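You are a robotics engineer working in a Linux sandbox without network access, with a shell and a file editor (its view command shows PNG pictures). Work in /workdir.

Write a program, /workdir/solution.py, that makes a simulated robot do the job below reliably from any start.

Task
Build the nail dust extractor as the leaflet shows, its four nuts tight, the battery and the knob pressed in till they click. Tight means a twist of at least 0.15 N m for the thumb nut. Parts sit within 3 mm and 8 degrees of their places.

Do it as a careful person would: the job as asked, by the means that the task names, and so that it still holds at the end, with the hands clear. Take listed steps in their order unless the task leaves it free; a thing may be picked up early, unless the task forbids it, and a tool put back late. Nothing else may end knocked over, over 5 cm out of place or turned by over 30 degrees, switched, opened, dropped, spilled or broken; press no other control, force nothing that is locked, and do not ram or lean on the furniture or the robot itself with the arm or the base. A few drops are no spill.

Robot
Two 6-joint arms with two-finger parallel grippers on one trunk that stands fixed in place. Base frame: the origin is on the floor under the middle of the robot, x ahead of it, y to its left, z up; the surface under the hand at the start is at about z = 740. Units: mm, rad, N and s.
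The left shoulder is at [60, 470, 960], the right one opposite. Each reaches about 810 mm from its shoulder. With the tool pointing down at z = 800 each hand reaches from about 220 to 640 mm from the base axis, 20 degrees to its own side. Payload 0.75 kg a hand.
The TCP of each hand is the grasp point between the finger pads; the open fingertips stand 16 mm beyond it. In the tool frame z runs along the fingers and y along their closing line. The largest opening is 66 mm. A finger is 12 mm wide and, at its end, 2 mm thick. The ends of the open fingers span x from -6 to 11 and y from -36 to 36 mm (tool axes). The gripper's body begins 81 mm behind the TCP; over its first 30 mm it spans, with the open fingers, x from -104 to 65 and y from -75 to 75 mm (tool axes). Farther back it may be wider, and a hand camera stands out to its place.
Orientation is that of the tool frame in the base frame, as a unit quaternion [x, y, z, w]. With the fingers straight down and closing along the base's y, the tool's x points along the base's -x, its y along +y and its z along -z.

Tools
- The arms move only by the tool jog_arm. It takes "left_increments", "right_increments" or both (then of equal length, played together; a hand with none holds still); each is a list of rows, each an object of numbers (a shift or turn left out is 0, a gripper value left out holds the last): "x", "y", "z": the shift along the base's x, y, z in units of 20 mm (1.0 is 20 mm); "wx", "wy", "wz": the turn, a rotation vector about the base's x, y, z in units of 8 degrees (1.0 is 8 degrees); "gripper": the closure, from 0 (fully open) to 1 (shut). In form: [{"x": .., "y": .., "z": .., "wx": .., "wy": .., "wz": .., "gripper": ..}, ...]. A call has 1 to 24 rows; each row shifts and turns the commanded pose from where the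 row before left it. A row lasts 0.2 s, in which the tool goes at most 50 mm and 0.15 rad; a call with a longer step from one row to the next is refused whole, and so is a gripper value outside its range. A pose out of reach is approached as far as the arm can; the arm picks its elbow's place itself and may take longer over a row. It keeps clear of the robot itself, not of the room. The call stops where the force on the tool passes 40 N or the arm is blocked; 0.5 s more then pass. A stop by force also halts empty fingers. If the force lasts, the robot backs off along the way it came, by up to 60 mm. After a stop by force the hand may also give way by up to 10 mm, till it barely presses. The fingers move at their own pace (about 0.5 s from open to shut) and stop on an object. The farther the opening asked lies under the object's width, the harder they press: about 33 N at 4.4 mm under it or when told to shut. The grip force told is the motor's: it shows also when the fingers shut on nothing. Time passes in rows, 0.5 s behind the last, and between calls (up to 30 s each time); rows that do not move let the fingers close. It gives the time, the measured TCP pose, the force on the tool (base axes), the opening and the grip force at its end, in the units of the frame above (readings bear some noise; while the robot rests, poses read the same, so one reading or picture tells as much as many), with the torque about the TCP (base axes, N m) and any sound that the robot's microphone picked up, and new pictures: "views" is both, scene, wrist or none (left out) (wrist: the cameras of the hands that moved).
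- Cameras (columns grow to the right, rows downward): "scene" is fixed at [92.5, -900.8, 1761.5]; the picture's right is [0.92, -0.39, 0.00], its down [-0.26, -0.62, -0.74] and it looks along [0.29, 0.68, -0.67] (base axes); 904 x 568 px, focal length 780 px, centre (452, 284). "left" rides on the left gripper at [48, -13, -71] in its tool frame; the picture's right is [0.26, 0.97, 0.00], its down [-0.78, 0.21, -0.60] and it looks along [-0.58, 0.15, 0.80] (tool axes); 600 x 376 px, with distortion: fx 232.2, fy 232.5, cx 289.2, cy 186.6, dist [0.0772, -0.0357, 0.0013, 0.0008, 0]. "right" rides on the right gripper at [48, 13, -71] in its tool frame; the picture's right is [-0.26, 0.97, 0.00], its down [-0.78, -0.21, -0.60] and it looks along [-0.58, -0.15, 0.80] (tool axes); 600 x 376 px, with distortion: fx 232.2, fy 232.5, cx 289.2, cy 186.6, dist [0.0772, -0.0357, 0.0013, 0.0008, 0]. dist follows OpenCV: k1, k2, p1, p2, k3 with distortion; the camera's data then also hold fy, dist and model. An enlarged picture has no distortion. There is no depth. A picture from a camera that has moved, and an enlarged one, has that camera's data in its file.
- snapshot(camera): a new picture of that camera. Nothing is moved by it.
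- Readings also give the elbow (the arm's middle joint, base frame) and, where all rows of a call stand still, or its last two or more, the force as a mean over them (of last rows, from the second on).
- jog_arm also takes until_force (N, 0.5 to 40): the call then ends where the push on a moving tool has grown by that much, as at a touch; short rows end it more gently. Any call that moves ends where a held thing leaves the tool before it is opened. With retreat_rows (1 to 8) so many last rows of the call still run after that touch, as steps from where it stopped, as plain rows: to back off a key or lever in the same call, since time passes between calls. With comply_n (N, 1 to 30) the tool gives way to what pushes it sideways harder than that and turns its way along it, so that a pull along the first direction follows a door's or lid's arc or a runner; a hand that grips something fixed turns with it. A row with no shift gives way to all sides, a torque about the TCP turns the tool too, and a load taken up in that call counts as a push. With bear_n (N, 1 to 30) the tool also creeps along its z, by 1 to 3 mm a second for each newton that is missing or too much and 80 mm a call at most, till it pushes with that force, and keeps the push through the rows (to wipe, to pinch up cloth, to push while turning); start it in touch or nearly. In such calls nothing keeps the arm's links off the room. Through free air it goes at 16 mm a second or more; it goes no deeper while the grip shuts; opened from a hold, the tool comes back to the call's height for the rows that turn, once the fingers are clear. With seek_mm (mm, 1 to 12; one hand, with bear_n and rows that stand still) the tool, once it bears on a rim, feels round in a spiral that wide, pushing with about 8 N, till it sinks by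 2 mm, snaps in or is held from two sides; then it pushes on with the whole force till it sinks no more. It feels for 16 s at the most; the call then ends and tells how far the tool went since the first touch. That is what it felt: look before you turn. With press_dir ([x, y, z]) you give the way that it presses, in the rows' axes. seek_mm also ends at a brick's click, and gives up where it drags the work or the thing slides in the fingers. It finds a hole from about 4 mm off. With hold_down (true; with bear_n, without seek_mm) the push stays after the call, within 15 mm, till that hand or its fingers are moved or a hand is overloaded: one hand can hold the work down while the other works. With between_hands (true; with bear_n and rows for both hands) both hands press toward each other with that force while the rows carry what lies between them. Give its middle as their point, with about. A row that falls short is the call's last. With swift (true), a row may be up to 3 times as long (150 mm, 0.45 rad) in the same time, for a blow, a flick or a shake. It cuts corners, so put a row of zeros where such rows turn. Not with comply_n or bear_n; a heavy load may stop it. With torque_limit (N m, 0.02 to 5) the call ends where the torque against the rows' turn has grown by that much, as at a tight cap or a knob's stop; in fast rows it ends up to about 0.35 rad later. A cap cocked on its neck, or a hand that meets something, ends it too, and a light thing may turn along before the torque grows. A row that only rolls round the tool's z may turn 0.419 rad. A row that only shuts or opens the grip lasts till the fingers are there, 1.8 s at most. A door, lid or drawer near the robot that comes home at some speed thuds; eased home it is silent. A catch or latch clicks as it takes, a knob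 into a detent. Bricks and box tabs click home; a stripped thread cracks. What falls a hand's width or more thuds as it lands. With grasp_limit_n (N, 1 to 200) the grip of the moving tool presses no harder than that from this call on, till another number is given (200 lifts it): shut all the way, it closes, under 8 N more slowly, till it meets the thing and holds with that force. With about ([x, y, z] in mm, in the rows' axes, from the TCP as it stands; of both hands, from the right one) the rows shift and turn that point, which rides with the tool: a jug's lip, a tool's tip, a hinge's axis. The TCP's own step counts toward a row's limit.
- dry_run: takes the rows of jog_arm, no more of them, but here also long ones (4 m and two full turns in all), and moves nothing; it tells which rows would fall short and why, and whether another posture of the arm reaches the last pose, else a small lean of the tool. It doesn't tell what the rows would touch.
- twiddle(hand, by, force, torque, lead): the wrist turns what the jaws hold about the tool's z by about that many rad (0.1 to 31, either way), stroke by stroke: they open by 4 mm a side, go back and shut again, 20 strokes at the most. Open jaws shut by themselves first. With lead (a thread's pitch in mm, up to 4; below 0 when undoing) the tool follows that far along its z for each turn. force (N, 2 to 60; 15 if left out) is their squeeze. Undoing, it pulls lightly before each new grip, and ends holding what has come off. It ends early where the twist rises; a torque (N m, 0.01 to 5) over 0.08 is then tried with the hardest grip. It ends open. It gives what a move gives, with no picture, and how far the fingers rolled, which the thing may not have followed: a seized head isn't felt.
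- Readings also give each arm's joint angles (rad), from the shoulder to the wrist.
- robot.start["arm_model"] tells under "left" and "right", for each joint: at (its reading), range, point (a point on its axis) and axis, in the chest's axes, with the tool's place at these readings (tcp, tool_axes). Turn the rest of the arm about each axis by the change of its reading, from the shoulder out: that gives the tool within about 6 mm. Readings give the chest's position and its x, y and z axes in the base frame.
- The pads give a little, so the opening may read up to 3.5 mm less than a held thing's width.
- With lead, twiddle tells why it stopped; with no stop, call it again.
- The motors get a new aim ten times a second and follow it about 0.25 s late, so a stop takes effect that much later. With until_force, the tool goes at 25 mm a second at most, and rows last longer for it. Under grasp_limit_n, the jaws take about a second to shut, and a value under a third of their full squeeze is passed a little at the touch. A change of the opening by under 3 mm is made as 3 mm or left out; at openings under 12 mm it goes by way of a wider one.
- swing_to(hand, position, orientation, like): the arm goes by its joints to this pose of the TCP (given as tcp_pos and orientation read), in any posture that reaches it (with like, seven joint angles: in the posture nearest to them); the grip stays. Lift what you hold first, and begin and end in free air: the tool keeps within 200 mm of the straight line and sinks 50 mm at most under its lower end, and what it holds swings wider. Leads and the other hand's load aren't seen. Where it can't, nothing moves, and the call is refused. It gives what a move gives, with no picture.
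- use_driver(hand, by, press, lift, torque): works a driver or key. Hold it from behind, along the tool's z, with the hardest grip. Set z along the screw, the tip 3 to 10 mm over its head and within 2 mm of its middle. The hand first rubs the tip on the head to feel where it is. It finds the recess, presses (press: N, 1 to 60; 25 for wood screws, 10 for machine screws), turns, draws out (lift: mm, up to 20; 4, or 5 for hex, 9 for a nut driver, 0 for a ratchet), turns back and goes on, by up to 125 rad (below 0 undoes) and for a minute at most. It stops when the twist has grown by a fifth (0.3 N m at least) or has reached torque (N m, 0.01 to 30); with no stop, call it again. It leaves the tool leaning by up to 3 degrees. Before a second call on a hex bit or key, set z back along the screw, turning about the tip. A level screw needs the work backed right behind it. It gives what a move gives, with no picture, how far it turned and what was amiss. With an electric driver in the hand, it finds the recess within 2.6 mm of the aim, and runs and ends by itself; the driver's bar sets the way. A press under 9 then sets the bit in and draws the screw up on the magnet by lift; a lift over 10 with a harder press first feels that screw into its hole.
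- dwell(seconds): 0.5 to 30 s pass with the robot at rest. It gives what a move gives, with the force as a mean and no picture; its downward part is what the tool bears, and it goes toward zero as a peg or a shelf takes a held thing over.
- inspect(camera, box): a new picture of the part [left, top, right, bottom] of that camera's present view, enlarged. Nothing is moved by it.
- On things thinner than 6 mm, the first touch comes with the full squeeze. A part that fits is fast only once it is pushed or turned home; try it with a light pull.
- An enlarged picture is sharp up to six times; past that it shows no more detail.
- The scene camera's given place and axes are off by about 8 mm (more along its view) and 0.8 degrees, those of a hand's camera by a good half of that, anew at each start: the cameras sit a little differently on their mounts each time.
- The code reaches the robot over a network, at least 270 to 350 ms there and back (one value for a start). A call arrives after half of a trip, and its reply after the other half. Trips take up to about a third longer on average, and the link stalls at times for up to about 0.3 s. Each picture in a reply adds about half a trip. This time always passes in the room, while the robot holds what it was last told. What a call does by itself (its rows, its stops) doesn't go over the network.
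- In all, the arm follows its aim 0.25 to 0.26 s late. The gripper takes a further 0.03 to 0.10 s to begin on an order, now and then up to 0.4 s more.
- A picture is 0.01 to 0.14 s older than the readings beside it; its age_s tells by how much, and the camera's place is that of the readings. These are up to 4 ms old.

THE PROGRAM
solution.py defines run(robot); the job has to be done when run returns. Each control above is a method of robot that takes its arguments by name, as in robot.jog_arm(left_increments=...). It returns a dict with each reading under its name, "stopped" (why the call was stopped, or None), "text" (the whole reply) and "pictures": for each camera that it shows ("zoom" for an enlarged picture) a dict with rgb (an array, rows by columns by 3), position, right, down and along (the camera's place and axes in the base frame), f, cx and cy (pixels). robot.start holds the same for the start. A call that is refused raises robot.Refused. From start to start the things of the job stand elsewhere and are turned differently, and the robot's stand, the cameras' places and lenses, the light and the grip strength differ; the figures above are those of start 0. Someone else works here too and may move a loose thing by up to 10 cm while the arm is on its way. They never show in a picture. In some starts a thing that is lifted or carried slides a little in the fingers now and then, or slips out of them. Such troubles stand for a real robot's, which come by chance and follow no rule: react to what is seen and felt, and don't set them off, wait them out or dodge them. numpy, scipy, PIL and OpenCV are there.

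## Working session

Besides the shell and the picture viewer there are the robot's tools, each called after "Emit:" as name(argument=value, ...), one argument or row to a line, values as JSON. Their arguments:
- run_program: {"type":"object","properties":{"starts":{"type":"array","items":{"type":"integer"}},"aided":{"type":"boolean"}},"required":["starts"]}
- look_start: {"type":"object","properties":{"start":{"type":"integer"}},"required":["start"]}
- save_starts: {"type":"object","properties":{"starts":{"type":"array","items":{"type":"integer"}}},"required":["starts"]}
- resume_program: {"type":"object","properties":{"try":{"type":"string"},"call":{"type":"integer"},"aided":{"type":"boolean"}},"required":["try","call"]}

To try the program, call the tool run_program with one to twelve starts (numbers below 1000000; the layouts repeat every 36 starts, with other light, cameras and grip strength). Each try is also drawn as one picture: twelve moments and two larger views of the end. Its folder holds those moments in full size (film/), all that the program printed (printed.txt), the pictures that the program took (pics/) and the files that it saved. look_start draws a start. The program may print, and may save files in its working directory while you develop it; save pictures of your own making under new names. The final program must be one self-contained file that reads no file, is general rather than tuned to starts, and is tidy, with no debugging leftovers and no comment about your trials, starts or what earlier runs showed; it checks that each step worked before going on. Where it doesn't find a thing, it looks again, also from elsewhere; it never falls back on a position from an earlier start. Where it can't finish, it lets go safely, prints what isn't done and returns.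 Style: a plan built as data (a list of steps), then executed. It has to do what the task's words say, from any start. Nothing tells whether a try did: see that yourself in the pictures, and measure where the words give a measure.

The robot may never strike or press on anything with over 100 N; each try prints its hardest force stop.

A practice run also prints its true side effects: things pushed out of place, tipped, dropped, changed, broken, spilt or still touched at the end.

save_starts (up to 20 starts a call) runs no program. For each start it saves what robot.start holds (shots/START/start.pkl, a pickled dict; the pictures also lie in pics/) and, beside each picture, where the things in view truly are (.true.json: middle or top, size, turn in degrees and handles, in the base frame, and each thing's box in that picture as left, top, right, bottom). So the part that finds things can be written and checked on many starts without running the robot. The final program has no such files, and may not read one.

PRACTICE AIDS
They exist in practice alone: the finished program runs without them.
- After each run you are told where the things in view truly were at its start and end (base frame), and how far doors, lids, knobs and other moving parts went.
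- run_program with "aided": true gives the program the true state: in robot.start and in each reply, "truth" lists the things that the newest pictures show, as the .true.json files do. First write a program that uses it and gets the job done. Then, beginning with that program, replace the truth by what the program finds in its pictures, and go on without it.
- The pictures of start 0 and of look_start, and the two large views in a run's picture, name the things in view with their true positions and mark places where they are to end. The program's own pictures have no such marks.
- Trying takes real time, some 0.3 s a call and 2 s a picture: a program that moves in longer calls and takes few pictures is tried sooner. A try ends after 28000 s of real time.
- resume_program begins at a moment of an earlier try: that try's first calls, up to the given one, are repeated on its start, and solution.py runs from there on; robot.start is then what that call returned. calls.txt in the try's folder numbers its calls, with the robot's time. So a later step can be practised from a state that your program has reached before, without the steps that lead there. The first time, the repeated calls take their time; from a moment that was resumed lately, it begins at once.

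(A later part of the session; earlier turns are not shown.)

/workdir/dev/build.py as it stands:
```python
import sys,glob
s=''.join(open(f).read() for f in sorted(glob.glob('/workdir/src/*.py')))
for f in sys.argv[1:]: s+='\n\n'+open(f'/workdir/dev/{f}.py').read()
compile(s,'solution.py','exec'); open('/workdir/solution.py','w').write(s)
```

```bash
cd /workdir && python dev/build.py && cp -r src src_040 && cp solution.py out/solution_040.py && tail -15 solution.py
```

```text
                if arm.load:
                    arm.sink(TABLE, 4, 3)
                    self.let_go(arm, 60)


def run(robot):
    builder, steps = Builder(robot), list(PLAN)
    try:
        builder.prepare()
        while steps:
            builder.do(steps[0])
            steps.pop(0)
    except Trouble as trouble:
        print("Stopped, as %s. Not done:" % trouble, "; ".join(map(str, steps)))
    builder.finish()
```

Emit:
run_program(
  starts=[216,219,223,226,228,229,233,235,237,239,248,250],
)

```text
start 216: the program ran to its end; ended at 2576 s after 1290 calls; force stops 0; side effects: none; picture: runs/040_start216/film.png
truly, at the start (base frame, mm): extractor housing middle [511.0, 155.0, 784.0], turned -89.0 degrees; fan damper middle [341.0, 471.0, 745.0], turned 39.0 degrees; frame spacer middle [684.0, 295.0, 745.0], turned -134.0 degrees; fan damper middle [413.0, 343.0, 753.0], turned -103.0 degrees; frame spacer middle [641.0, 303.0, 745.0], turned -24.0 degrees; fan damper middle [346.0, 161.0, 745.0], turned 131.0 degrees; frame spacer middle [424.0, 545.0, 753.0], turned -102.0 degrees; fan damper middle [370.0, 283.0, 745.0], turned 19.0 degrees; frame spacer middle [482.0, 359.0, 753.0], turned -69.0 degrees; extractor fan middle [538.0, 620.0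, 760.0], turned -126.0 degrees; filter frame middle [563.0, 406.0, 759.0], turned -90.0 degrees; filter cassette middle [494.0, -249.0, 758.0], turned 118.0 degrees; filter cassette middle [683.0, -290.0, 755.0], turned -144.0 degrees; extractor grille middle [566.0, -67.0, 763.0], turned -88.0 degrees; wrist rest middle [355.0, -106.0, 761.0], turned -101.0 degrees; thumb nut middle [445.0, -18.0, 755.0], turned 148.0 degrees
truly, at the end (base frame, mm): extractor housing middle [421.0, 197.0, 784.0], turned -89.0 degrees; frame spacer middle [344.0, 168.0, 788.0], turned -158.0 degrees; frame spacer middle [342.0, 273.0, 788.0], turned 39.0 degrees; frame spacer middle [447.0, 275.0, 788.0], turned -143.0 degrees; frame spacer middle [448.0, 171.0, 788.0], turned -80.0 degrees; extractor fan middle [395.0, 221.0, 770.0], turned -179.0 degrees; filter frame middle [431.0, 23.0, 780.0], turned -39.0 degrees; filter cassette middle [395.0, 247.0, 793.0], turned -92.0 degrees; filter cassette middle [388.0, 197.0, 789.0], turned 70.0 degrees; extractor grille middle [566.0, -67.0, 763.0], turned -88.0 degrees; wrist rest middle [355.0, -106.0, 761.0], turned -101.0 degrees; thumb nut middle [421.0, -58.0, 755.0], turned 102.0 degrees; thumb nut middle [364.0, 55.0, 747.0], turned -92.0 degrees; thumb nut middle [588.0, 379.0, 755.0], turned 11.0 degrees; battery pack middle [512.0, -185.0, 769.0], turned -88.0 degrees; speed knob middle [519.0, -334.0, 748.0], turned 128.0 degrees
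the cassette at 0, 27: the cassette doesn't show in its seat
the cassette at 0, 27: the housing isn't to be seen
the cassette at 0, 27: the housing isn't to be seen
the cassette at 0, 27: the housing isn't to be seen
the cassette at 0, 27: the housing isn't to be seen
the cassette at 0, 27: the cassette doesn't show in its seat
the cassette at 0, 27: the cassette has left the hand
the cassette at 0, 27: the cassette doesn't show in its seat
the cassette at 0, 27: the cassette doesn't show in its seat
the cassette at 0, 27: the cassette isn't where it was
the cassette at 0, 27: the cassette has left the hand
the cassette at 0, 27: the cassette can't be got to its place
Stopped, as the cassette at 0, 27 failed 12 times. Not done: the cassette at 0, 27; the cassette at 0, -27; the grille at 0, 0; the nut at 52, 52; the nut at 52, -52; the nut at -52, 52; the nut at -52, -52; the knob at -42, -108; the battery at 60, -108; the wrist rest at 105, 0

start 219: the program ran to its end; ended at 3625 s after 1905 calls; force stops 0; side effects: none; picture: runs/040_start219/film.png
truly, at the start (base frame, mm): extractor housing middle [460.0, 50.0, 784.0], turned -90.0 degrees; fan damper middle [328.0, 175.0, 745.0], turned 109.0 degrees; frame spacer middle [294.0, 521.0, 745.0], turned -44.0 degrees; fan damper middle [378.0, 351.0, 753.0], turned -157.0 degrees; frame spacer middle [594.0, 390.0, 745.0], turned -103.0 degrees; fan damper middle [632.0, 117.0, 745.0], turned 80.0 degrees; frame spacer middle [289.0, 71.0, 745.0], turned 72.0 degrees; fan damper middle [328.0, 514.0, 745.0], turned 172.0 degrees; frame spacer middle [292.0, 145.0, 745.0], turned -89.0 degrees; extractor fan middle [441.0, 520.0, 758.0], turned 31.0 degrees; filter frame middle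 [570.0, 240.0, 759.0], turned -8.0 degrees; filter cassette middle [561.0, -441.0, 750.0], turned 98.0 degrees; filter cassette middle [707.0, -266.0, 750.0], turned 117.0 degrees; extractor grille middle [502.0, -173.0, 763.0], turned -90.0 degrees; wrist rest middle [362.0, -253.0, 763.0], turned 93.0 degrees; thumb nut middle [300.0, 106.0, 747.0], turned 95.0 degrees
truly, at the end (base frame, mm): extractor housing middle [459.0, 52.0, 784.0], turned -91.0 degrees; filter frame middle [434.0, 78.0, 804.0], turned 89.0 degrees; filter cassette middle [434.0, 51.0, 805.0], turned -91.0 degrees; filter cassette middle [435.0, 105.0, 805.0], turned -91.0 degrees; extractor grille middle [434.0, 79.0, 823.0], turned -91.0 degrees; wrist rest middle [539.0, 77.0, 833.0], turned 89.0 degrees; thumb nut middle [486.0, 25.0, 825.0], turned -8.0 degrees; thumb nut middle [487.0, 130.0, 825.0], turned -100.0 degrees; thumb nut middle [381.0, 27.0, 825.0], turned -85.0 degrees; battery pack middle [492.0, -30.0, 781.0], turned -91.0 degrees; speed knob middle [390.0, -29.0, 795.0], turned -155.0 degrees; fan board middle [450.0, 335.0, 745.0], turned -90.0 degrees; grille board middle [450.0, -235.0, 748.0], turned -90.0 degrees
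the damper at -52, -52: the left hand doesn't get where it is sent
the damper at -52, -52: the damper isn't between the fingers
the damper at -52, -52: the left hand doesn't get where it is sent
the damper at -52, -52: the left hand doesn't get where it is sent
the damper at -52, -52: the left hand doesn't get where it is sent
the damper at -52, -52: the damper isn't between the fingers
the damper at -52, -52: the left hand doesn't get where it is sent
the damper at -52, -52: the damper isn't between the fingers
the grille at 0, 0: stopped in row 7 (right hand): the held thing left the tool; the commanded pose is now the measured one
the wrist rest at 105, 0: the wrist rest isn't where it was

start 223: the program ran to its end; ended at 3200 s after 1667 calls; force stops 0; side effects: none; picture: runs/040_start223/film.png
truly, at the start (base frame, mm): extractor housing middle [460.0, 0.0, 784.0], turned -90.0 degrees; fan damper middle [586.0, 190.0, 747.0], turned 92.0 degrees; frame spacer middle [375.0, 270.0, 753.0], turned 168.0 degrees; fan damper middle [480.0, 427.0, 753.0], turned -137.0 degrees; frame spacer middle [262.0, 419.0, 745.0], turned 93.0 degrees; fan damper middle [370.0, 153.0, 753.0], turned -71.0 degrees; frame spacer middle [314.0, 213.0, 753.0], turned -81.0 degrees; fan damper middle [275.0, 373.0, 745.0], turned -41.0 degrees; frame spacer middle [375.0, 501.0, 745.0], turned 141.0 degrees; extractor fan middle [539.0, 337.0, 760.0], turned -3.0 degrees; filter frame middle [495.0, 189.0, 759.0], turned -178.0 degrees; filter cassette middle [486.0, -486.0, 750.0], turned -124.0 degrees; filter cassette middle [574.0, -462.0, 755.0], turned 160.0 degrees; extractor grille middle [502.0, -223.0, 763.0], turned -90.0 degrees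; wrist rest middle [346.0, -427.0, 763.0], turned 66.0 degrees; thumb nut middle [607.0, -76.0, 747.0], turned 176.0 degrees
truly, at the end (base frame, mm): extractor housing middle [434.0, 12.0, 784.0], turned -89.0 degrees; filter frame middle [408.0, 37.0, 804.0], turned -89.0 degrees; filter cassette middle [409.0, 10.0, 805.0], turned -89.0 degrees; filter cassette middle [408.0, 63.0, 805.0], turned -89.0 degrees; extractor grille middle [408.0, 37.0, 823.0], turned -89.0 degrees; wrist rest middle [513.0, 39.0, 833.0], turned 91.0 degrees; thumb nut middle [357.0, -17.0, 825.0], turned 170.0 degrees; thumb nut middle [459.0, 91.0, 825.0], turned -94.0 degrees; thumb nut middle [462.0, -14.0, 825.0], turned 105.0 degrees; thumb nut middle [354.0, 88.0, 825.0], turned 55.0 degrees; battery pack middle [470.0, -69.0, 782.0], turned -89.0 degrees; speed knob middle [369.0, -72.0, 795.0], turned 98.0 degrees; fan board middle [441.0, 288.0, 745.0], turned -88.0 degrees; grille board middle [450.0, -285.0, 748.0], turned -90.0 degrees

start 226: the program ran to its end; ended at 3877 s after 1900 calls; force stops 0; side effects: none; picture: runs/040_start226/film.png
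truly, at the start (base frame, mm): extractor housing middle [502.0, -3.0, 784.0], turned 88.0 degrees; fan damper middle [259.0, 323.0, 745.0], turned -173.0 degrees; frame spacer middle [264.0, 248.0, 745.0], turned -110.0 degrees; fan damper middle [293.0, 317.0, 745.0], turned -172.0 degrees; frame spacer middle [277.0, 443.0, 745.0], turned 27.0 degrees; fan damper middle [394.0, 287.0, 753.0], turned 61.0 degrees; frame spacer middle [369.0, 447.0, 753.0], turned 8.0 degrees; fan damper middle [326.0, 53.0, 745.0], turned 13.0 degrees; frame spacer middle [282.0, 404.0, 745.0], turned 75.0 degrees; extractor fan middle [511.0, 495.0, 758.0], turned 12.0 degrees; filter frame middle [531.0, 244.0, 759.0], turned -85.0 degrees; filter cassette middle [481.0, -496.0, 750.0], turned 54.0 degrees; filter cassette middle [615.0, -390.0, 755.0], turned -97.0 degrees; extractor grille middle [502.0, -223.0, 763.0], turned -90.0 degrees; wrist rest middle [344.0, -341.0, 763.0], turned -90.0 degrees; thumb nut middle [290.0, -116.0, 747.0], turned -155.0 degrees
truly, at the end (base frame, mm): extractor housing middle [479.0, 12.0, 784.0], turned 90.0 degrees; filter frame middle [504.0, -14.0, 804.0], turned -90.0 degrees; filter cassette middle [504.0, 14.0, 805.0], turned -90.0 degrees; filter cassette middle [505.0, -40.0, 805.0], turned -90.0 degrees; extractor grille middle [504.0, -14.0, 823.0], turned -90.0 degrees; wrist rest middle [399.0, -15.0, 833.0], turned -89.0 degrees; thumb nut middle [451.0, 38.0, 825.0], turned 174.0 degrees; thumb nut middle [557.0, -66.0, 825.0], turned 139.0 degrees; thumb nut middle [556.0, 39.0, 825.0], turned 131.0 degrees; thumb nut middle [452.0, -67.0, 825.0], turned -112.0 degrees; battery pack middle [443.0, 94.0, 781.0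], turned 90.0 degrees; speed knob middle [545.0, 94.0, 795.0], turned -177.0 degrees; fan board middle [473.0, 311.0, 745.0], turned -85.0 degrees; grille board middle [450.0, -285.0, 748.0], turned -90.0 degrees
the spacer at -52, -52: the spacer doesn't sit right in the hand

start 228: the program ran to its end; ended at 3522 s after 1837 calls; force stops 0; side effects: none; picture: runs/040_start228/film.png
truly, at the start (base frame, mm): extractor housing middle [513.0, 40.0, 784.0], turned -90.0 degrees; fan damper middle [334.0, 334.0, 745.0], turned -5.0 degrees; frame spacer middle [332.0, 154.0, 745.0], turned -155.0 degrees; fan damper middle [448.0, 177.0, 753.0], turned -92.0 degrees; frame spacer middle [341.0, 397.0, 745.0], turned -107.0 degrees; fan damper middle [440.0, 328.0, 753.0], turned -34.0 degrees; frame spacer middle [329.0, 121.0, 745.0], turned 168.0 degrees; fan damper middle [373.0, -50.0, 745.0], turned -134.0 degrees; frame spacer middle [326.0, 15.0, 745.0], turned -32.0 degrees; extractor fan middle [588.0, 424.0, 760.0], turned 34.0 degrees; filter frame middle [588.0, 242.0, 759.0], turned -86.0 degrees; filter cassette middle [598.0, -479.0, 750.0], turned 47.0 degrees; filter cassette middle [577.0, -316.0, 758.0], turned -157.0 degrees; extractor grille middle [552.0, -173.0, 763.0], turned -90.0 degrees; wrist rest middle [452.0, -489.0, 755.0], turned -39.0 degrees; thumb nut middle [335.0, -257.0, 747.0], turned -148.0 degrees
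truly, at the end (base frame, mm): extractor housing middle [510.0, 43.0, 784.0], turned -92.0 degrees; filter frame middle [486.0, 70.0, 804.0], turned -92.0 degrees; filter cassette middle [486.0, 43.0, 805.0], turned 89.0 degrees; filter cassette middle [487.0, 97.0, 805.0], turned 88.0 degrees; extractor grille middle [486.0, 70.0, 823.0], turned -92.0 degrees; wrist rest middle [591.0, 66.0, 833.0], turned 88.0 degrees; thumb nut middle [435.0, 123.0, 825.0], turned 157.0 degrees; thumb nut middle [537.0, 15.0, 825.0], turned 98.0 degrees; thumb nut middle [540.0, 120.0, 825.0], turned -60.0 degrees; thumb nut middle [432.0, 19.0, 825.0], turned -129.0 degrees; battery pack middle [542.0, -40.0, 781.0], turned 88.0 degrees; speed knob middle [440.0, -37.0, 795.0], turned -126.0 degrees; fan board middle [511.0, 320.0, 745.0], turned -90.0 degrees; grille board middle [500.0, -235.0, 748.0], turned -90.0 degrees

start 229: the program ran to its end; ended at 3412 s after 1751 calls; force stops 0; side effects: none; picture: runs/040_start229/film.png
truly, at the start (base frame, mm): extractor housing middle [460.0, 200.0, 784.0], turned -90.0 degrees; fan damper middle [343.0, 660.0, 745.0], turned -19.0 degrees; frame spacer middle [400.0, 644.0, 745.0], turned -99.0 degrees; fan damper middle [308.0, 294.0, 745.0], turned 78.0 degrees; frame spacer middle [385.0, 386.0, 753.0], turned 143.0 degrees; fan damper middle [289.0, 679.0, 745.0], turned -30.0 degrees; frame spacer middle [312.0, 543.0, 753.0], turned -71.0 degrees; fan damper middle [266.0, 349.0, 745.0], turned -135.0 degrees; frame spacer middle [291.0, 146.0, 745.0], turned 172.0 degrees; extractor fan middle [530.0, 566.0, 760.0], turned 54.0 degrees; filter frame middle [486.0, 402.0, 759.0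], turned -89.0 degrees; filter cassette middle [486.0, -246.0, 755.0], turned 90.0 degrees; filter cassette middle [619.0, -225.0, 755.0], turned 76.0 degrees; extractor grille middle [549.0, -25.0, 763.0], turned 171.0 degrees; wrist rest middle [308.0, -136.0, 763.0], turned 90.0 degrees; thumb nut middle [264.0, 101.0, 747.0], turned 149.0 degrees
truly, at the end (base frame, mm): extractor housing middle [459.0, 201.0, 784.0], turned -90.0 degrees; filter frame middle [434.0, 227.0, 804.0], turned -90.0 degrees; filter cassette middle [434.0, 200.0, 805.0], turned -90.0 degrees; filter cassette middle [435.0, 254.0, 805.0], turned -90.0 degrees; extractor grille middle [434.0, 227.0, 823.0], turned 90.0 degrees; wrist rest middle [540.0, 226.0, 833.0], turned 90.0 degrees; thumb nut middle [487.0, 279.0, 825.0], turned 91.0 degrees; thumb nut middle [382.0, 280.0, 825.0], turned 99.0 degrees; thumb nut middle [487.0, 174.0, 825.0], turned 22.0 degrees; thumb nut middle [382.0, 175.0, 825.0], turned 49.0 degrees; battery pack middle [494.0, 119.0, 781.0], turned -90.0 degrees; speed knob middle [392.0, 119.0, 795.0], turned -13.0 degrees; fan board middle [434.0, 474.0, 745.0], turned -89.0 degrees
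the damper at -52, -52: the damper isn't where it was
the fan at 0, 0: stopped in row 4 (left hand): the held thing left the tool; the commanded pose is now the measured one

start 233: the program ran to its end; ended at 3149 s after 1662 calls; force stops 0; side effects: none; picture: runs/040_start233/film.png
truly, at the start (base frame, mm): extractor housing middle [429.0, 7.0, 784.0], turned -90.0 degrees; fan damper middle [423.0, 217.0, 753.0], turned 70.0 degrees; frame spacer middle [279.0, 441.0, 745.0], turned -119.0 degrees; fan damper middle [353.0, 400.0, 753.0], turned 161.0 degrees; frame spacer middle [286.0, 285.0, 745.0], turned 83.0 degrees; fan damper middle [430.0, 509.0, 745.0], turned 3.0 degrees; frame spacer middle [380.0, 209.0, 753.0], turned -123.0 degrees; fan damper middle [299.0, 155.0, 747.0], turned 91.0 degrees; frame spacer middle [524.0, 472.0, 745.0], turned 47.0 degrees; extractor fan middle [502.0, 357.0, 760.0], turned -90.0 degrees; filter frame middle [538.0, 208.0, 759.0], turned 17.0 degrees; filter cassette middle [546.0, -339.0, 758.0], turned -90.0 degrees; filter cassette middle [601.0, -425.0, 757.0], turned 53.0 degrees; extractor grille middle [502.0, -223.0, 763.0], turned -90.0 degrees; wrist rest middle [389.0, -469.0, 760.0], turned 74.0 degrees; thumb nut middle [281.0, -141.0, 747.0], turned 110.0 degrees
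truly, at the end (base frame, mm): extractor housing middle [420.0, 16.0, 784.0], turned -95.0 degrees; filter frame middle [397.0, 45.0, 804.0], turned 85.0 degrees; filter cassette middle [395.0, 18.0, 805.0], turned -95.0 degrees; filter cassette middle [400.0, 71.0, 805.0], turned 85.0 degrees; extractor grille middle [397.0, 45.0, 823.0], turned -95.0 degrees; wrist rest middle [502.0, 35.0, 833.0], turned -95.0 degrees; thumb nut middle [445.0, -12.0, 825.0], turned 99.0 degrees; thumb nut middle [341.0, -4.0, 825.0], turned 32.0 degrees; thumb nut middle [454.0, 92.0, 825.0], turned 120.0 degrees; thumb nut middle [349.0, 101.0, 825.0], turned -146.0 degrees; battery pack middle [448.0, -68.0, 781.0], turned -95.0 degrees; speed knob middle [347.0, -60.0, 795.0], turned -25.0 degrees; fan board middle [450.0, 285.0, 745.0], turned -90.0 degrees; grille board middle [450.0, -285.0, 748.0], turned -90.0 degrees
the spacer at -52, -52: the spacer isn't where it was
the nut at -52, -52: stopped in row 3 (left hand): the held thing left the tool; the commanded pose is now the measured one

start 235: the program ran to its end; ended at 2225 s after 1139 calls; force stops 0; side effects: none; picture: runs/040_start235/film.png
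truly, at the start (base frame, mm): extractor housing middle [513.0, 45.0, 784.0], turned -92.0 degrees; fan damper middle [369.0, 354.0, 745.0], turned 73.0 degrees; frame spacer middle [405.0, 240.0, 753.0], turned -33.0 degrees; fan damper middle [524.0, 522.0, 749.0], turned -158.0 degrees; frame spacer middle [555.0, 460.0, 753.0], turned 142.0 degrees; fan damper middle [448.0, 313.0, 753.0], turned 100.0 degrees; frame spacer middle [436.0, 479.0, 753.0], turned -28.0 degrees; fan damper middle [343.0, 322.0, 745.0], turned 6.0 degrees; frame spacer middle [329.0, 409.0, 745.0], turned -70.0 degrees; extractor fan middle [700.0, 467.0, 760.0], turned 155.0 degrees; filter frame middle [600.0, 282.0, 759.0], turned 4.0 degrees; filter cassette middle [392.0, -150.0, 758.0], turned -55.0 degrees; filter cassette middle [579.0, -498.0, 750.0], turned -8.0 degrees; extractor grille middle [552.0, -173.0, 763.0], turned -90.0 degrees; wrist rest middle [407.0, -382.0, 763.0], turned -87.0 degrees; thumb nut middle [355.0, -55.0, 747.0], turned 4.0 degrees
truly, at the end (base frame, mm): extractor housing middle [513.0, 46.0, 784.0], turned -91.0 degrees; filter frame middle [489.0, 73.0, 804.0], turned 89.0 degrees; filter cassette middle [489.0, 100.0, 805.0], turned 89.0 degrees; filter cassette middle [488.0, 46.0, 805.0], turned 89.0 degrees; extractor grille middle [488.0, 73.0, 823.0], turned -91.0 degrees; wrist rest middle [407.0, -382.0, 763.0], turned -87.0 degrees; thumb nut middle [355.0, -55.0, 747.0], turned 4.0 degrees; thumb nut middle [541.0, 124.0, 825.0], turned 101.0 degrees; thumb nut middle [328.0, 84.0, 747.0], turned 169.0 degrees; thumb nut middle [484.0, -343.0, 755.0], turned -85.0 degrees; battery pack middle [494.0, -289.0, 769.0], turned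 -90.0 degrees; speed knob middle [314.0, -217.0, 748.0], turned 16.0 degrees; fan board middle [550.0, 366.0, 745.0], turned -96.0 degrees; grille board middle [500.0, -235.0, 748.0], turned -90.0 degrees
the calibration: the housing isn't to be seen
the calibration: the housing isn't to be seen
the nut at 52, 52: the housing isn't to be seen
the nut at 52, 52: the housing isn't to be seen
the nut at 52, 52: the housing isn't to be seen
the nut at 52, 52: the housing isn't to be seen
the nut at 52, 52: the housing isn't to be seen
the nut at 52, 52: the housing isn't to be seen
the nut at 52, 52: the housing isn't to be seen
the nut at 52, 52: the housing isn't to be seen
the nut at 52, 52: the housing isn't to be seen
the nut at 52, 52: the housing isn't to be seen
the nut at 52, 52: the housing isn't to be seen
the nut at 52, 52: the housing isn't to be seen
Stopped, as the nut at 52, 52 failed 12 times. Not done: the nut at 52, 52; the nut at 52, -52; the nut at -52, 52; the nut at -52, -52; the knob at -42, -108; the battery at 60, -108; the wrist rest at 105, 0

start 237: the program ran to its end; ended at 3946 s after 1975 calls; force stops 0; side effects: none; picture: runs/040_start237/film.png
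truly, at the start (base frame, mm): extractor housing middle [516.0, 158.0, 784.0], turned -93.0 degrees; fan damper middle [395.0, 359.0, 753.0], turned -148.0 degrees; frame spacer middle [370.0, 160.0, 745.0], turned -61.0 degrees; fan damper middle [436.0, 439.0, 753.0], turned 105.0 degrees; frame spacer middle [336.0, 327.0, 745.0], turned -77.0 degrees; fan damper middle [332.0, 220.0, 745.0], turned -42.0 degrees; frame spacer middle [337.0, 581.0, 745.0], turned -55.0 degrees; fan damper middle [325.0, 476.0, 745.0], turned 47.0 degrees; frame spacer middle [353.0, 390.0, 745.0], turned -57.0 degrees; extractor fan middle [548.0, 575.0, 760.0], turned 1.0 degrees; filter frame middle [554.0, 401.0, 759.0], turned -106.0 degrees; filter cassette middle [475.0, -367.0, 750.0], turned -78.0 degrees; filter cassette middle [593.0, -319.0, 755.0], turned 178.0 degrees; extractor grille middle [589.0, -83.0, 763.0], turned -97.0 degrees; wrist rest middle [381.0, -236.0, 763.0], turned -70.0 degrees; thumb nut middle [412.0, -78.0, 755.0], turned -58.0 degrees
truly, at the end (base frame, mm): extractor housing middle [406.0, 170.0, 784.0], turned -92.0 degrees; filter frame middle [382.0, 197.0, 804.0], turned -92.0 degrees; filter cassette middle [382.0, 170.0, 805.0], turned 87.0 degrees; filter cassette middle [384.0, 224.0, 805.0], turned -92.0 degrees; extractor grille middle [382.0, 197.0, 823.0], turned 88.0 degrees; wrist rest middle [487.0, 194.0, 833.0], turned -92.0 degrees; thumb nut middle [328.0, 147.0, 825.0], turned -146.0 degrees; thumb nut middle [332.0, 252.0, 825.0], turned -79.0 degrees; thumb nut middle [433.0, 143.0, 825.0], turned 30.0 degrees; thumb nut middle [437.0, 248.0, 825.0], turned 147.0 degrees; battery pack middle [438.0, 87.0,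 781.0], turned 88.0 degrees; speed knob middle [336.0, 91.0, 795.0], turned -46.0 degrees; fan board middle [500.0, 435.0, 745.0], turned -90.0 degrees

start 239: the program ran to its end; ended at 10456 s after 4377 calls; force stops 0; side effects: none; picture: runs/040_start239/film.png
truly, at the start (base frame, mm): extractor housing middle [500.0, 38.0, 784.0], turned -90.0 degrees; fan damper middle [444.0, 477.0, 747.0], turned -176.0 degrees; frame spacer middle [318.0, 362.0, 745.0], turned 157.0 degrees; fan damper middle [443.0, 553.0, 745.0], turned -54.0 degrees; frame spacer middle [462.0, 433.0, 753.0], turned 101.0 degrees; fan damper middle [348.0, -32.0, 745.0], turned 26.0 degrees; frame spacer middle [442.0, 153.0, 745.0], turned 122.0 degrees; fan damper middle [317.0, 464.0, 745.0], turned -115.0 degrees; extractor fan middle [636.0, 416.0, 760.0], turned -123.0 degrees; filter frame middle [555.0, 245.0, 759.0], turned -91.0 degrees; filter cassette middle [596.0, -289.0, 758.0], turned -90.0 degrees; filter cassette middle [628.0, -383.0, 758.0], turned -39.0 degrees; extractor grille middle [552.0, -173.0, 763.0], turned -90.0 degrees; wrist rest middle [377.0, -370.0, 763.0], turned -87.0 degrees; thumb nut middle [367.0, -229.0, 755.0], turned -78.0 degrees; thumb nut middle [306.0, -50.0, 747.0], turned -145.0 degrees
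truly, at the end (base frame, mm): extractor housing middle [500.0, 38.0, 784.0], turned -90.0 degrees; frame spacer middle [527.0, 11.0, 788.0], turned 52.0 degrees; frame spacer middle [442.0, 153.0, 745.0], turned 122.0 degrees; extractor fan middle [475.0, 63.0, 770.0], turned 180.0 degrees; filter frame middle [555.0, 245.0, 759.0], turned -91.0 degrees; filter cassette middle [596.0, -289.0, 758.0], turned -90.0 degrees; filter cassette middle [628.0, -383.0, 758.0], turned -39.0 degrees; extractor grille middle [552.0, -173.0, 763.0], turned -90.0 degrees; wrist rest middle [377.0, -370.0, 763.0], turned -87.0 degrees; thumb nut middle [367.0, -229.0, 755.0], turned -78.0 degrees; thumb nut middle [306.0, -50.0, 747.0], turned -145.0 degrees; thumb nut middle [353.0, 92.0, 747.0], turned -40.0 degrees; thumb nut middle [331.0, 156.0, 747.0], turned 38.0 degrees; battery pack middle [458.0, -343.0, 769.0], turned -89.0 degrees; speed knob middle [540.0, -447.0, 748.0], turned -22.0 degrees; fan board middle [505.0, 318.0, 745.0], turned -91.0 degrees
the spacer at -52, -52: no such part is to be seen
the spacer at -52, -52: no such part is to be seen
the spacer at -52, -52: no such part is to be seen
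the spacer at -52, -52: no such part is to be seen
the spacer at -52, -52: no such part is to be seen
the spacer at -52, -52: no such part is to be seen
the spacer at -52, -52: no such part is to be seen
the spacer at -52, -52: no such part is to be seen
the spacer at -52, -52: no such part is to be seen
the spacer at -52, -52: no such part is to be seen
the spacer at -52, -52: no such part is to be seen
the spacer at -52, -52: no such part is to be seen
Stopped, as the spacer at -52, -52 failed 12 times. Not done: the spacer at -52, -52; the frame at 0, 0; the cassette at 0, 27; the cassette at 0, -27; the grille at 0, 0; the nut at 52, 52; the nut at 52, -52; the nut at -52, 52; the nut at -52, -52; the knob at -42, -108; the battery at 60, -108; the wrist rest at 105, 0

start 248: the program ran to its end; ended at 3432 s after 1769 calls; force stops 0; side effects: none; picture: runs/040_start248/film.png
truly, at the start (base frame, mm): extractor housing middle [460.0, 50.0, 784.0], turned -90.0 degrees; fan damper middle [603.0, 474.0, 747.0], turned 101.0 degrees; frame spacer middle [287.0, 299.0, 745.0], turned -18.0 degrees; fan damper middle [290.0, 162.0, 745.0], turned 86.0 degrees; frame spacer middle [336.0, 323.0, 746.0], turned -76.0 degrees; fan damper middle [277.0, 214.0, 745.0], turned 152.0 degrees; frame spacer middle [458.0, 447.0, 753.0], turned -173.0 degrees; fan damper middle [263.0, -103.0, 745.0], turned -179.0 degrees; frame spacer middle [283.0, 370.0, 745.0], turned -98.0 degrees; extractor fan middle [411.0, 525.0, 757.0], turned -166.0 degrees; filter frame middle [553.0, 325.0, 759.0], turned 69.0 degrees; filter cassette middle [439.0, -497.0, 750.0], turned 104.0 degrees; filter cassette middle [592.0, -365.0, 758.0], turned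 -116.0 degrees; extractor grille middle [502.0, -173.0, 763.0], turned -90.0 degrees; wrist rest middle [344.0, -302.0, 763.0], turned -87.0 degrees; thumb nut middle [274.0, 102.0, 747.0], turned 121.0 degrees
truly, at the end (base frame, mm): extractor housing middle [455.0, 56.0, 784.0], turned -91.0 degrees; extractor fan middle [431.0, 83.0, 770.0], turned 179.0 degrees; filter frame middle [431.0, 82.0, 804.0], turned 89.0 degrees; filter cassette middle [431.0, 109.0, 805.0], turned -91.0 degrees; filter cassette middle [430.0, 55.0, 805.0], turned -91.0 degrees; extractor grille middle [431.0, 83.0, 823.0], turned -91.0 degrees; wrist rest middle [536.0, 80.0, 833.0], turned -91.0 degrees; thumb nut middle [380.0, 136.0, 825.0], turned 82.0 degrees; thumb nut middle [482.0, 29.0, 825.0], turned 46.0 degrees; thumb nut middle [485.0, 134.0, 825.0], turned -163.0 degrees; thumb nut middle [377.0, 31.0, 825.0], turned -130.0 degrees; battery pack middle [488.0, -27.0, 781.0], turned -91.0 degrees; speed knob middle [387.0, -25.0, 795.0], turned 61.0 degrees; fan board middle [480.0, 345.0, 745.0], turned -80.0 degrees; grille board middle [450.0, -235.0, 748.0], turned -90.0 degrees
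the spacer at -52, -52: the spacer isn't where it was
the grille at 0, 0: stopped in row 6 (right hand): the held thing left the tool; the commanded pose is now the measured one
the battery at 60, -108: stopped in row 6 (right hand): the held thing left the tool; the commanded pose is now the measured one

start 250: the program ran to its end; ended at 3266 s after 1667 calls; force stops 0; side effects: none; picture: runs/040_start250/film.png
truly, at the start (base frame, mm): extractor housing middle [460.0, -11.0, 784.0], turned -87.0 degrees; fan damper middle [374.0, 171.0, 753.0], turned 94.0 degrees; frame spacer middle [364.0, 344.0, 753.0], turned -117.0 degrees; fan damper middle [277.0, 208.0, 745.0], turned -29.0 degrees; frame spacer middle [672.0, 379.0, 745.0], turned 44.0 degrees; fan damper middle [367.0, 446.0, 747.0], turned -174.0 degrees; frame spacer middle [329.0, 328.0, 753.0], turned 23.0 degrees; fan damper middle [330.0, 477.0, 745.0], turned 109.0 degrees; frame spacer middle [430.0, 153.0, 753.0], turned -132.0 degrees; extractor fan middle [480.0, 439.0, 760.0], turned -19.0 degrees; filter frame middle [545.0, 212.0, 759.0], turned -80.0 degrees; filter cassette middle [546.0, -339.0, 758.0], turned -90.0 degrees; filter cassette middle [535.0, -462.0, 755.0], turned 10.0 degrees; extractor grille middle [502.0, -223.0, 763.0], turned -90.0 degrees; wrist rest middle [329.0, -398.0, 763.0], turned -58.0 degrees; thumb nut middle [452.0, -478.0, 747.0], turned -40.0 degrees
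truly, at the end (base frame, mm): extractor housing middle [454.0, -7.0, 784.0], turned -88.0 degrees; extractor fan middle [428.0, 17.0, 770.0], turned -88.0 degrees; filter frame middle [428.0, 17.0, 804.0], turned -88.0 degrees; filter cassette middle [429.0, -9.0, 805.0], turned -88.0 degrees; filter cassette middle [427.0, 45.0, 805.0], turned 92.0 degrees; extractor grille middle [428.0, 18.0, 823.0], turned -88.0 degrees; wrist rest middle [532.0, 22.0, 833.0], turned -88.0 degrees; thumb nut middle [373.0, 68.0, 825.0], turned -88.0 degrees; thumb nut middle [482.0, -33.0, 825.0], turned 14.0 degrees; thumb nut middle [478.0, 72.0, 825.0], turned 57.0 degrees; thumb nut middle [377.0, -37.0, 825.0], turned 126.0 degrees; battery pack middle [492.0, -88.0, 781.0], turned -88.0 degrees; speed knob middle [390.0, -92.0, 795.0], turned -108.0 degrees; grille board middle [450.0, -285.0, 748.0], turned -90.0 degrees; fan board middle [450.0, 285.0, 745.0], turned -90.0 degrees
```

```bash
cd /workdir && wc -l src/*.py && cat runs/040_start216/printed.txt && cat runs/040_start235/printed.txt && cat runs/040_start239/printed.txt
```

```text
   177 src/a_geometry.py
   333 src/b_arm.py
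   297 src/c_vision.py
   227 src/d_parts.py
    67 src/e_calibration.py
   153 src/f_bench.py
   138 src/g_survey.py
   164 src/h_finder.py
   426 src/i_planner.py
   237 src/j_worker.py
   262 src/k_builder.py
  2481 total
the cassette at 0, 27: the cassette doesn't show in its seat
the cassette at 0, 27: the housing isn't to be seen
the cassette at 0, 27: the housing isn't to be seen
the cassette at 0, 27: the housing isn't to be seen
the cassette at 0, 27: the housing isn't to be seen
the cassette at 0, 27: the cassette doesn't show in its seat
the cassette at 0, 27: the cassette has left the hand
the cassette at 0, 27: the cassette doesn't show in its seat
the cassette at 0, 27: the cassette doesn't show in its seat
the cassette at 0, 27: the cassette isn't where it was
the cassette at 0, 27: the cassette has left the hand
the cassette at 0, 27: the cassette can't be got to its place
Stopped, as the cassette at 0, 27 failed 12 times. Not done: the cassette at 0, 27; the cassette at 0, -27; the grille at 0, 0; the nut at 52, 52; the nut at 52, -52; the nut at -52, 52; the nut at -52, -52; the knob at -42, -108; the battery at 60, -108; the wrist rest at 105, 0
the calibration: the housing isn't to be seen
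the calibration: the housing isn't to be seen
the nut at 52, 52: the housing isn't to be seen
the nut at 52, 52: the housing isn't to be seen
the nut at 52, 52: the housing isn't to be seen
the nut at 52, 52: the housing isn't to be seen
the nut at 52, 52: the housing isn't to be seen
the nut at 52, 52: the housing isn't to be seen
the nut at 52, 52: the housing isn't to be seen
the nut at 52, 52: the housing isn't to be seen
the nut at 52, 52: the housing isn't to be seen
the nut at 52, 52: the housing isn't to be seen
the nut at 52, 52: the housing isn't to be seen
the nut at 52, 52: the housing isn't to be seen
Stopped, as the nut at 52, 52 failed 12 times. Not done: the nut at 52, 52; the nut at 52, -52; the nut at -52, 52; the nut at -52, -52; the knob at -42, -108; the battery at 60, -108; the wrist rest at 105, 0
the spacer at -52, -52: no such part is to be seen
the spacer at -52, -52: no such part is to be seen
the spacer at -52, -52: no such part is to be seen
the spacer at -52, -52: no such part is to be seen
the spacer at -52, -52: no such part is to be seen
the spacer at -52, -52: no such part is to be seen
the spacer at -52, -52: no such part is to be seen
the spacer at -52, -52: no such part is to be seen
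the spacer at -52, -52: no such part is to be seen
the spacer at -52, -52: no such part is to be seen
the spacer at -52, -52: no such part is to be seen
the spacer at -52, -52: no such part is to be seen
Stopped, as the spacer at -52, -52 failed 12 times. Not done: the spacer at -52, -52; the frame at 0, 0; the cassette at 0, 27; the cassette at 0, -27; the grille at 0, 0; the nut at 52, 52; the nut at 52, -52; the nut at -52, 52; the nut at -52, -52; the knob at -42, -108; the battery at 60, -108; the wrist rest at 105, 0
```

```bash
cd /workdir && cat src/k_builder.py
```

```text
# ---------------------------------------------------------------- the job

class Step:
    """One line of the plan: which kind of part goes where in the housing's frame, and what is then done to it.

    mouth: the height at which the part meets its guides. low: the height at which it is let go, if not in its seat.
    rests: the height to which it slides from there. play: by how much the fingers open to let it go.
    """

    def __init__(self, kind, place, yaw=0.0, mouth=POST_TOP, low=None, rests=None, play=6, then=None):
        self.kind, self.seat, self.mouth, self.play, self.then = kind, flat(place, yaw), mouth, play, then
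        self.low = low or place[2]
        self.rests = rests or self.low
        self.rise = max(mouth + 22, POST_TOP + 15) - self.low

    def at(self, height):
        return raised(self.seat, height - self.seat[2, 3])

    def next_carry(self, planner):
        goals = self.kind.alike(planner.bench.housing @ self.at(self.low))
        return planner.next_carry(planner.bench.loose(self.kind), goals, self.rise, self.play)

    def effort(self, bench, housing):
        """How awkward the seat is for the hands with the housing standing so."""
        grips = Grips(self.kind, np.eye(4))
        puts = np.array(self.kind.alike(housing @ self.at(self.low)))[:2, None] @ grips.poses
        return min(9, *((strain(arm, puts, self.rise) + grips.costs).min() for arm in bench.arms))

    def __str__(self):
        return "the %s at %.0f, %.0f" % (self.kind.name, *self.seat[:2, 3])


PLAN = [
    *[Step(DAMPER, (x, y, FLOOR), low=79, rests=FLOOR) for x, y in POSTS],
    Step(FAN, (0, 0, 18.5)),
    *[Step(SPACER, (x, y, 43.5), low=79, rests=43.5) for x, y in POSTS],
    Step(FRAME, (0, 0, 53.5)),
    *[Step(CASSETTE, (0, y, 55.5), mouth=65.5) for y in (26.7, -26.7)],
    Step(GRILLE, (0, 0, 76.5)),
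    *[Step(NUT, (x, y, 78.4), low=83.4, then="tighten") for x, y in POSTS],
    Step(KNOB, (-42, -108, 48), mouth=56, low=50, then="press"),
    Step(BATTERY, (59.5, -108, 21.5), mouth=DECK, low=37.5, rests=34.5, play=4, then="press"),
    Step(REST, (105, 0, WALL_TOP), yaw=np.pi / 2, mouth=87),
]
AIMS = [0 * UP, 0 * UP, *compass(4)[[2, 3, 0, 1]], 0 * UP, *1.8 * compass(8)[[5, 3, 7, 1]]]  # off the seat, try by try
PITCH = 0.8
FIRM_TWIST = 0.22  # N m: what the task asks for, and the wrist's own friction on top


class Builder(Worker):
    """Does the steps of the plan."""
    TRIES = 12
    delivered = None  # the last step whose part has been over its seat
    aims = None  # where to try the present step's part next

    def persist(self, name, action, recovery):
        """Tries an action several times, with a recovery after each failure."""
        for attempt in range(self.TRIES):
            try:
                if attempt:
                    recovery()
                return action()
            except Exception as trouble:
                print("%s: %s" % (name, trouble))
        raise Trouble("%s failed %d times" % (name, self.TRIES))

    def prepare(self):
        self.persist("the calibration", lambda: calibrate(self.bench), self.clear_hands)
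        self.persist("the survey", self.finder.survey, self.clear_hands)

    def do(self, step):
        self.aims = itertools.cycle(AIMS)
        self.persist(step, lambda: self.complete(step), lambda: self.recover(step))

    def complete(self, step):
        thing = self.part_at(step) or self.fit(step)
        if step.then and not thing.fast:
            getattr(self, step.then)(step, thing)
            self.locate_housing()

    def recover(self, step):
        """Frees the hands, and finds out where the housing stands and whether the step's part is in its seat."""
        self.clear_hands()
        self.locate_housing()
        thing = self.part_at(step)
        if thing and not self.is_there(thing):
            self.lose(thing)
        elif not thing and self.delivered is step and self.finder.missing(step.kind):
            for height in {step.rests, step.seat[2, 3]}:
                thing = Thing(step.kind, self.bench.housing @ step.at(height))
                if self.is_there(thing):
                    thing.seated = True
                    return self.bench.things.append(thing)
        if len(self.shunned) > 2:
            self.review(self.shunned[-1][:3, 3])

    def part_at(self, step):
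        """The part that is in a step's seat, if any."""
        seat = (self.bench.housing @ step.seat)[:2, 3]
        return next((thing for thing in self.bench.things
                     if thing.kind is step.kind and thing.seated and np.linalg.norm(thing.pose[:2, 3] - seat) < 10), None)

    def make_room(self, step, how):
        """Moves the parts that make a way much harder than it need be; where there is no way, maybe the open housing."""
        others, spots = blockers(self.bench, step, how.cost - 3 if how else np.inf)
        moved = [self.set_aside(other, spots, 150) for other in others]
        if not how and not any(moved):
            for other in others:
                self.set_aside(other, spots[:1], 50)
            if self.bench.loose(GRILLE):
                self.shift_housing(PLAN[PLAN.index(step):])

    def fetch(self, step):
        """Gets a part into a hand that can take it to its seat."""
        for kind in dict.fromkeys([*self.lost, step.kind]):
            self.find_again(kind)
        if step is PLAN[0] or step.kind is GRILLE:
            self.shift_housing(PLAN[PLAN.index(step):])
        for _ in range(5):
            if not self.bench.loose(step.kind):
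                raise Trouble("no such part is to be seen")
            how = step.next_carry(self.planner)
            if not how or how.cost > 6.5:
                self.make_room(step, how)
                how = step.next_carry(self.planner) or step.next_carry(Planner(self.bench, self.shunned, graze=2.5))
            if not how:
                raise self.lose(self.bench.loose(step.kind)[0], "can't be got to its place")
            self.take(how)
            if how.stop is None:
                return how
            self.relay(how)
        raise Trouble("it doesn't get within reach")

    def fit(self, step):
        if step.kind.radius > 60:
            self.locate_housing()
        how = self.fetch(step)
        arm, thing, goal = how.arm, how.thing, inverse(self.bench.housing) @ how.goal
        self.check_load(arm)
        for _ in range(6):
            self.bench.travel(arm, raised(self.bench.housing @ goal @ inverse(arm.grip), step.rise))
            clearness = self.check_load(arm)
            place, self.delivered = self.housing_from(arm) @ goal, step
            if self.insert(arm, shifted(place, next(self.aims)), step.mouth - step.low, clearness):
                break
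            arm.rise(step.rise)
        else:
            raise Trouble("it doesn't go in")
        self.let_go(arm, step.rise, step.play)
        thing.pose = raised(place, step.rests - step.low)
        if self.sighted(arm, thing, thing.pose) is None and not self.is_there(thing):
            raise self.lose(thing, "doesn't show in its seat")
        thing.pose, thing.seated, self.shunned = self.bench.housing @ raised(goal, step.rests - step.low), True, []
        return thing

    def insert(self, arm, place, depth, clearness):
        """Lowers a part into its guides, which begin so far above the place; tells whether it got there."""
        tool = place @ inverse(arm.grip)
        level, leeway = tool[2, 3], np.clip(depth / 2, 2.5, 4.5)
        arm.descend(raised(tool, depth + 2.5), 0.6)
        if np.hypot(*arm.error[:2]) > 1.3:
            return False
        for radius in (2, 3.5, 5, None):
            if arm.sink(level + max(0, depth - 6), 2.5, 6):
                arm.sink(level - 2, 4, 6)
            if arm.tool[2, 3] < level + leeway or not radius:
                break
            arm.wiggle(radius)
        if arm.tool[2, 3] > level + leeway or (self.check_load(arm) < 0.72 * clearness and arm.push > 5):
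            return False
        tilt = tilt_of(arm.load.pose)
        return tilt < 0.15 and arm.load.pose[2, 3] + tilt * arm.load.kind.radius < place[2, 3] + leeway + 1.5

    def tighten(self, step, nut):
        """Runs a nut down stroke by stroke, till it has stood up to a firm twist from two grips running."""
        arm, grips = self.planner.stroke(nut)
        place, looked, firm = nut.pose, -np.inf, 0
        arm.open_to(36)
        self.bench.travel(arm, raised(pose(nut.pose[:3, 3]) @ grips[0], 12))
        while firm < 2:
            carefully = nut.turned > 30
            if carefully or nut.turned > looked + 6:
                place, looked = self.sighted(arm, nut, pose(place[:3, 3])), nut.turned
                if place is None:
                    raise Trouble("it doesn't show on its post")
            if nut.turned > 70:
                raise Trouble("it doesn't get tight")
            tools = [pose(place[:3, 3] - i * TURN_STEP * PITCH / (2 * np.pi) * UP) @ grip for i, grip in enumerate(grips)]
            done, tight = self.turn(arm, tools, 4 * (nut.turned < 4), 2 - firm if carefully else 0)
            place = raised(place, tools[done][2, 3] - tools[0][2, 3])
            nut.pose = raised(nut.pose, place[2, 3] - nut.pose[2, 3])
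            nut.turned, firm = nut.turned + done * TURN_STEP, (firm + 1) * tight
        nut.fast = True
        arm.rise(30)

    def turn(self, arm, tools, lower, proofs):
        """One stroke through these poses, aimed so much lower to bear on the nut.

        It ends at so many firm twists, if any are asked for. Tells how far it got, and whether it ended so.
        """
        arm.dip(tools[0])
        arm.open_to(0, grasp_limit_n=40 if proofs else NUT.squeeze)
        if abs(arm.gap - 21) > 2.5:
            raise Trouble("it isn't between the fingers")
        done, twists, tight = 0, [], False
        while done < len(tools) - 1 and not tight:
            piece = tools[done + 1:done + 3 if proofs else None]
            arm.follow([raised(tool, -lower) for tool in piece])
            done += len(piece)
            twists.append(arm.twist)
            tight = 0 < proofs <= sum(twist > FIRM_TWIST for twist in twists) + (twists[-1] > 1.5 * FIRM_TWIST)
        arm.open_to(36)
        arm.play([arm.reachable(tool) + arm.HOVER for tool in tools[done::-1]])
        return done, tight

    def press(self, step, thing):
        """Presses on a part's middle with the shut fingertips, harder and harder till it clicks."""
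        top, stroke = carry(thing.pose, 2 * thing.kind.middle), (self.bench.housing @ step.seat)[2, 3] - thing.pose[2, 3]
        outwards = [heading(top - arm.chain.shoulder) for arm in self.bench.arms]
        arm, tool = self.planner.fingertips_at(top, outwards, 0, stroke * UP, [thing])
        arm.open_to(0, grasp_limit_n=10)
        self.bench.travel(arm, raised(tool, 30))
        arm.descend(raised(tool, 8))
        arm.clicked, force = False, 6
        arm.sink(tool[2, 3] + stroke - 3, 1.5, 3)
        while not arm.clicked and force < 36:
            level = arm.tool[2, 3]
            arm.bear(force)
            force += 2.5 * (level - arm.tool[2, 3] < 0.7)
        thing.pose, thing.fast = raised(thing.pose, np.clip(arm.tool[2, 3] - tool[2, 3], stroke, 0)), arm.clicked
        arm.bear(0)
        arm.rise(30)
        if not thing.fast:
            raise Trouble("it doesn't click")

    def finish(self):
        """Leaves the hands empty and clear of the work."""
        for _ in range(2):
            with contextlib.suppress(Trouble):
                self.clear_hands()
                for arm in self.bench.arms:
                    self.bench.park(arm)
                return
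        for arm in self.bench.arms:
            with contextlib.suppress(Trouble):
                if arm.load:
                    arm.sink(TABLE, 4, 3)
                    self.let_go(arm, 60)


def run(robot):
    builder, steps = Builder(robot), list(PLAN)
    try:
        builder.prepare()
        while steps:
            builder.do(steps[0])
            steps.pop(0)
    except Trouble as trouble:
        print("Stopped, as %s. Not done:" % trouble, "; ".join(map(str, steps)))
    builder.finish()
```

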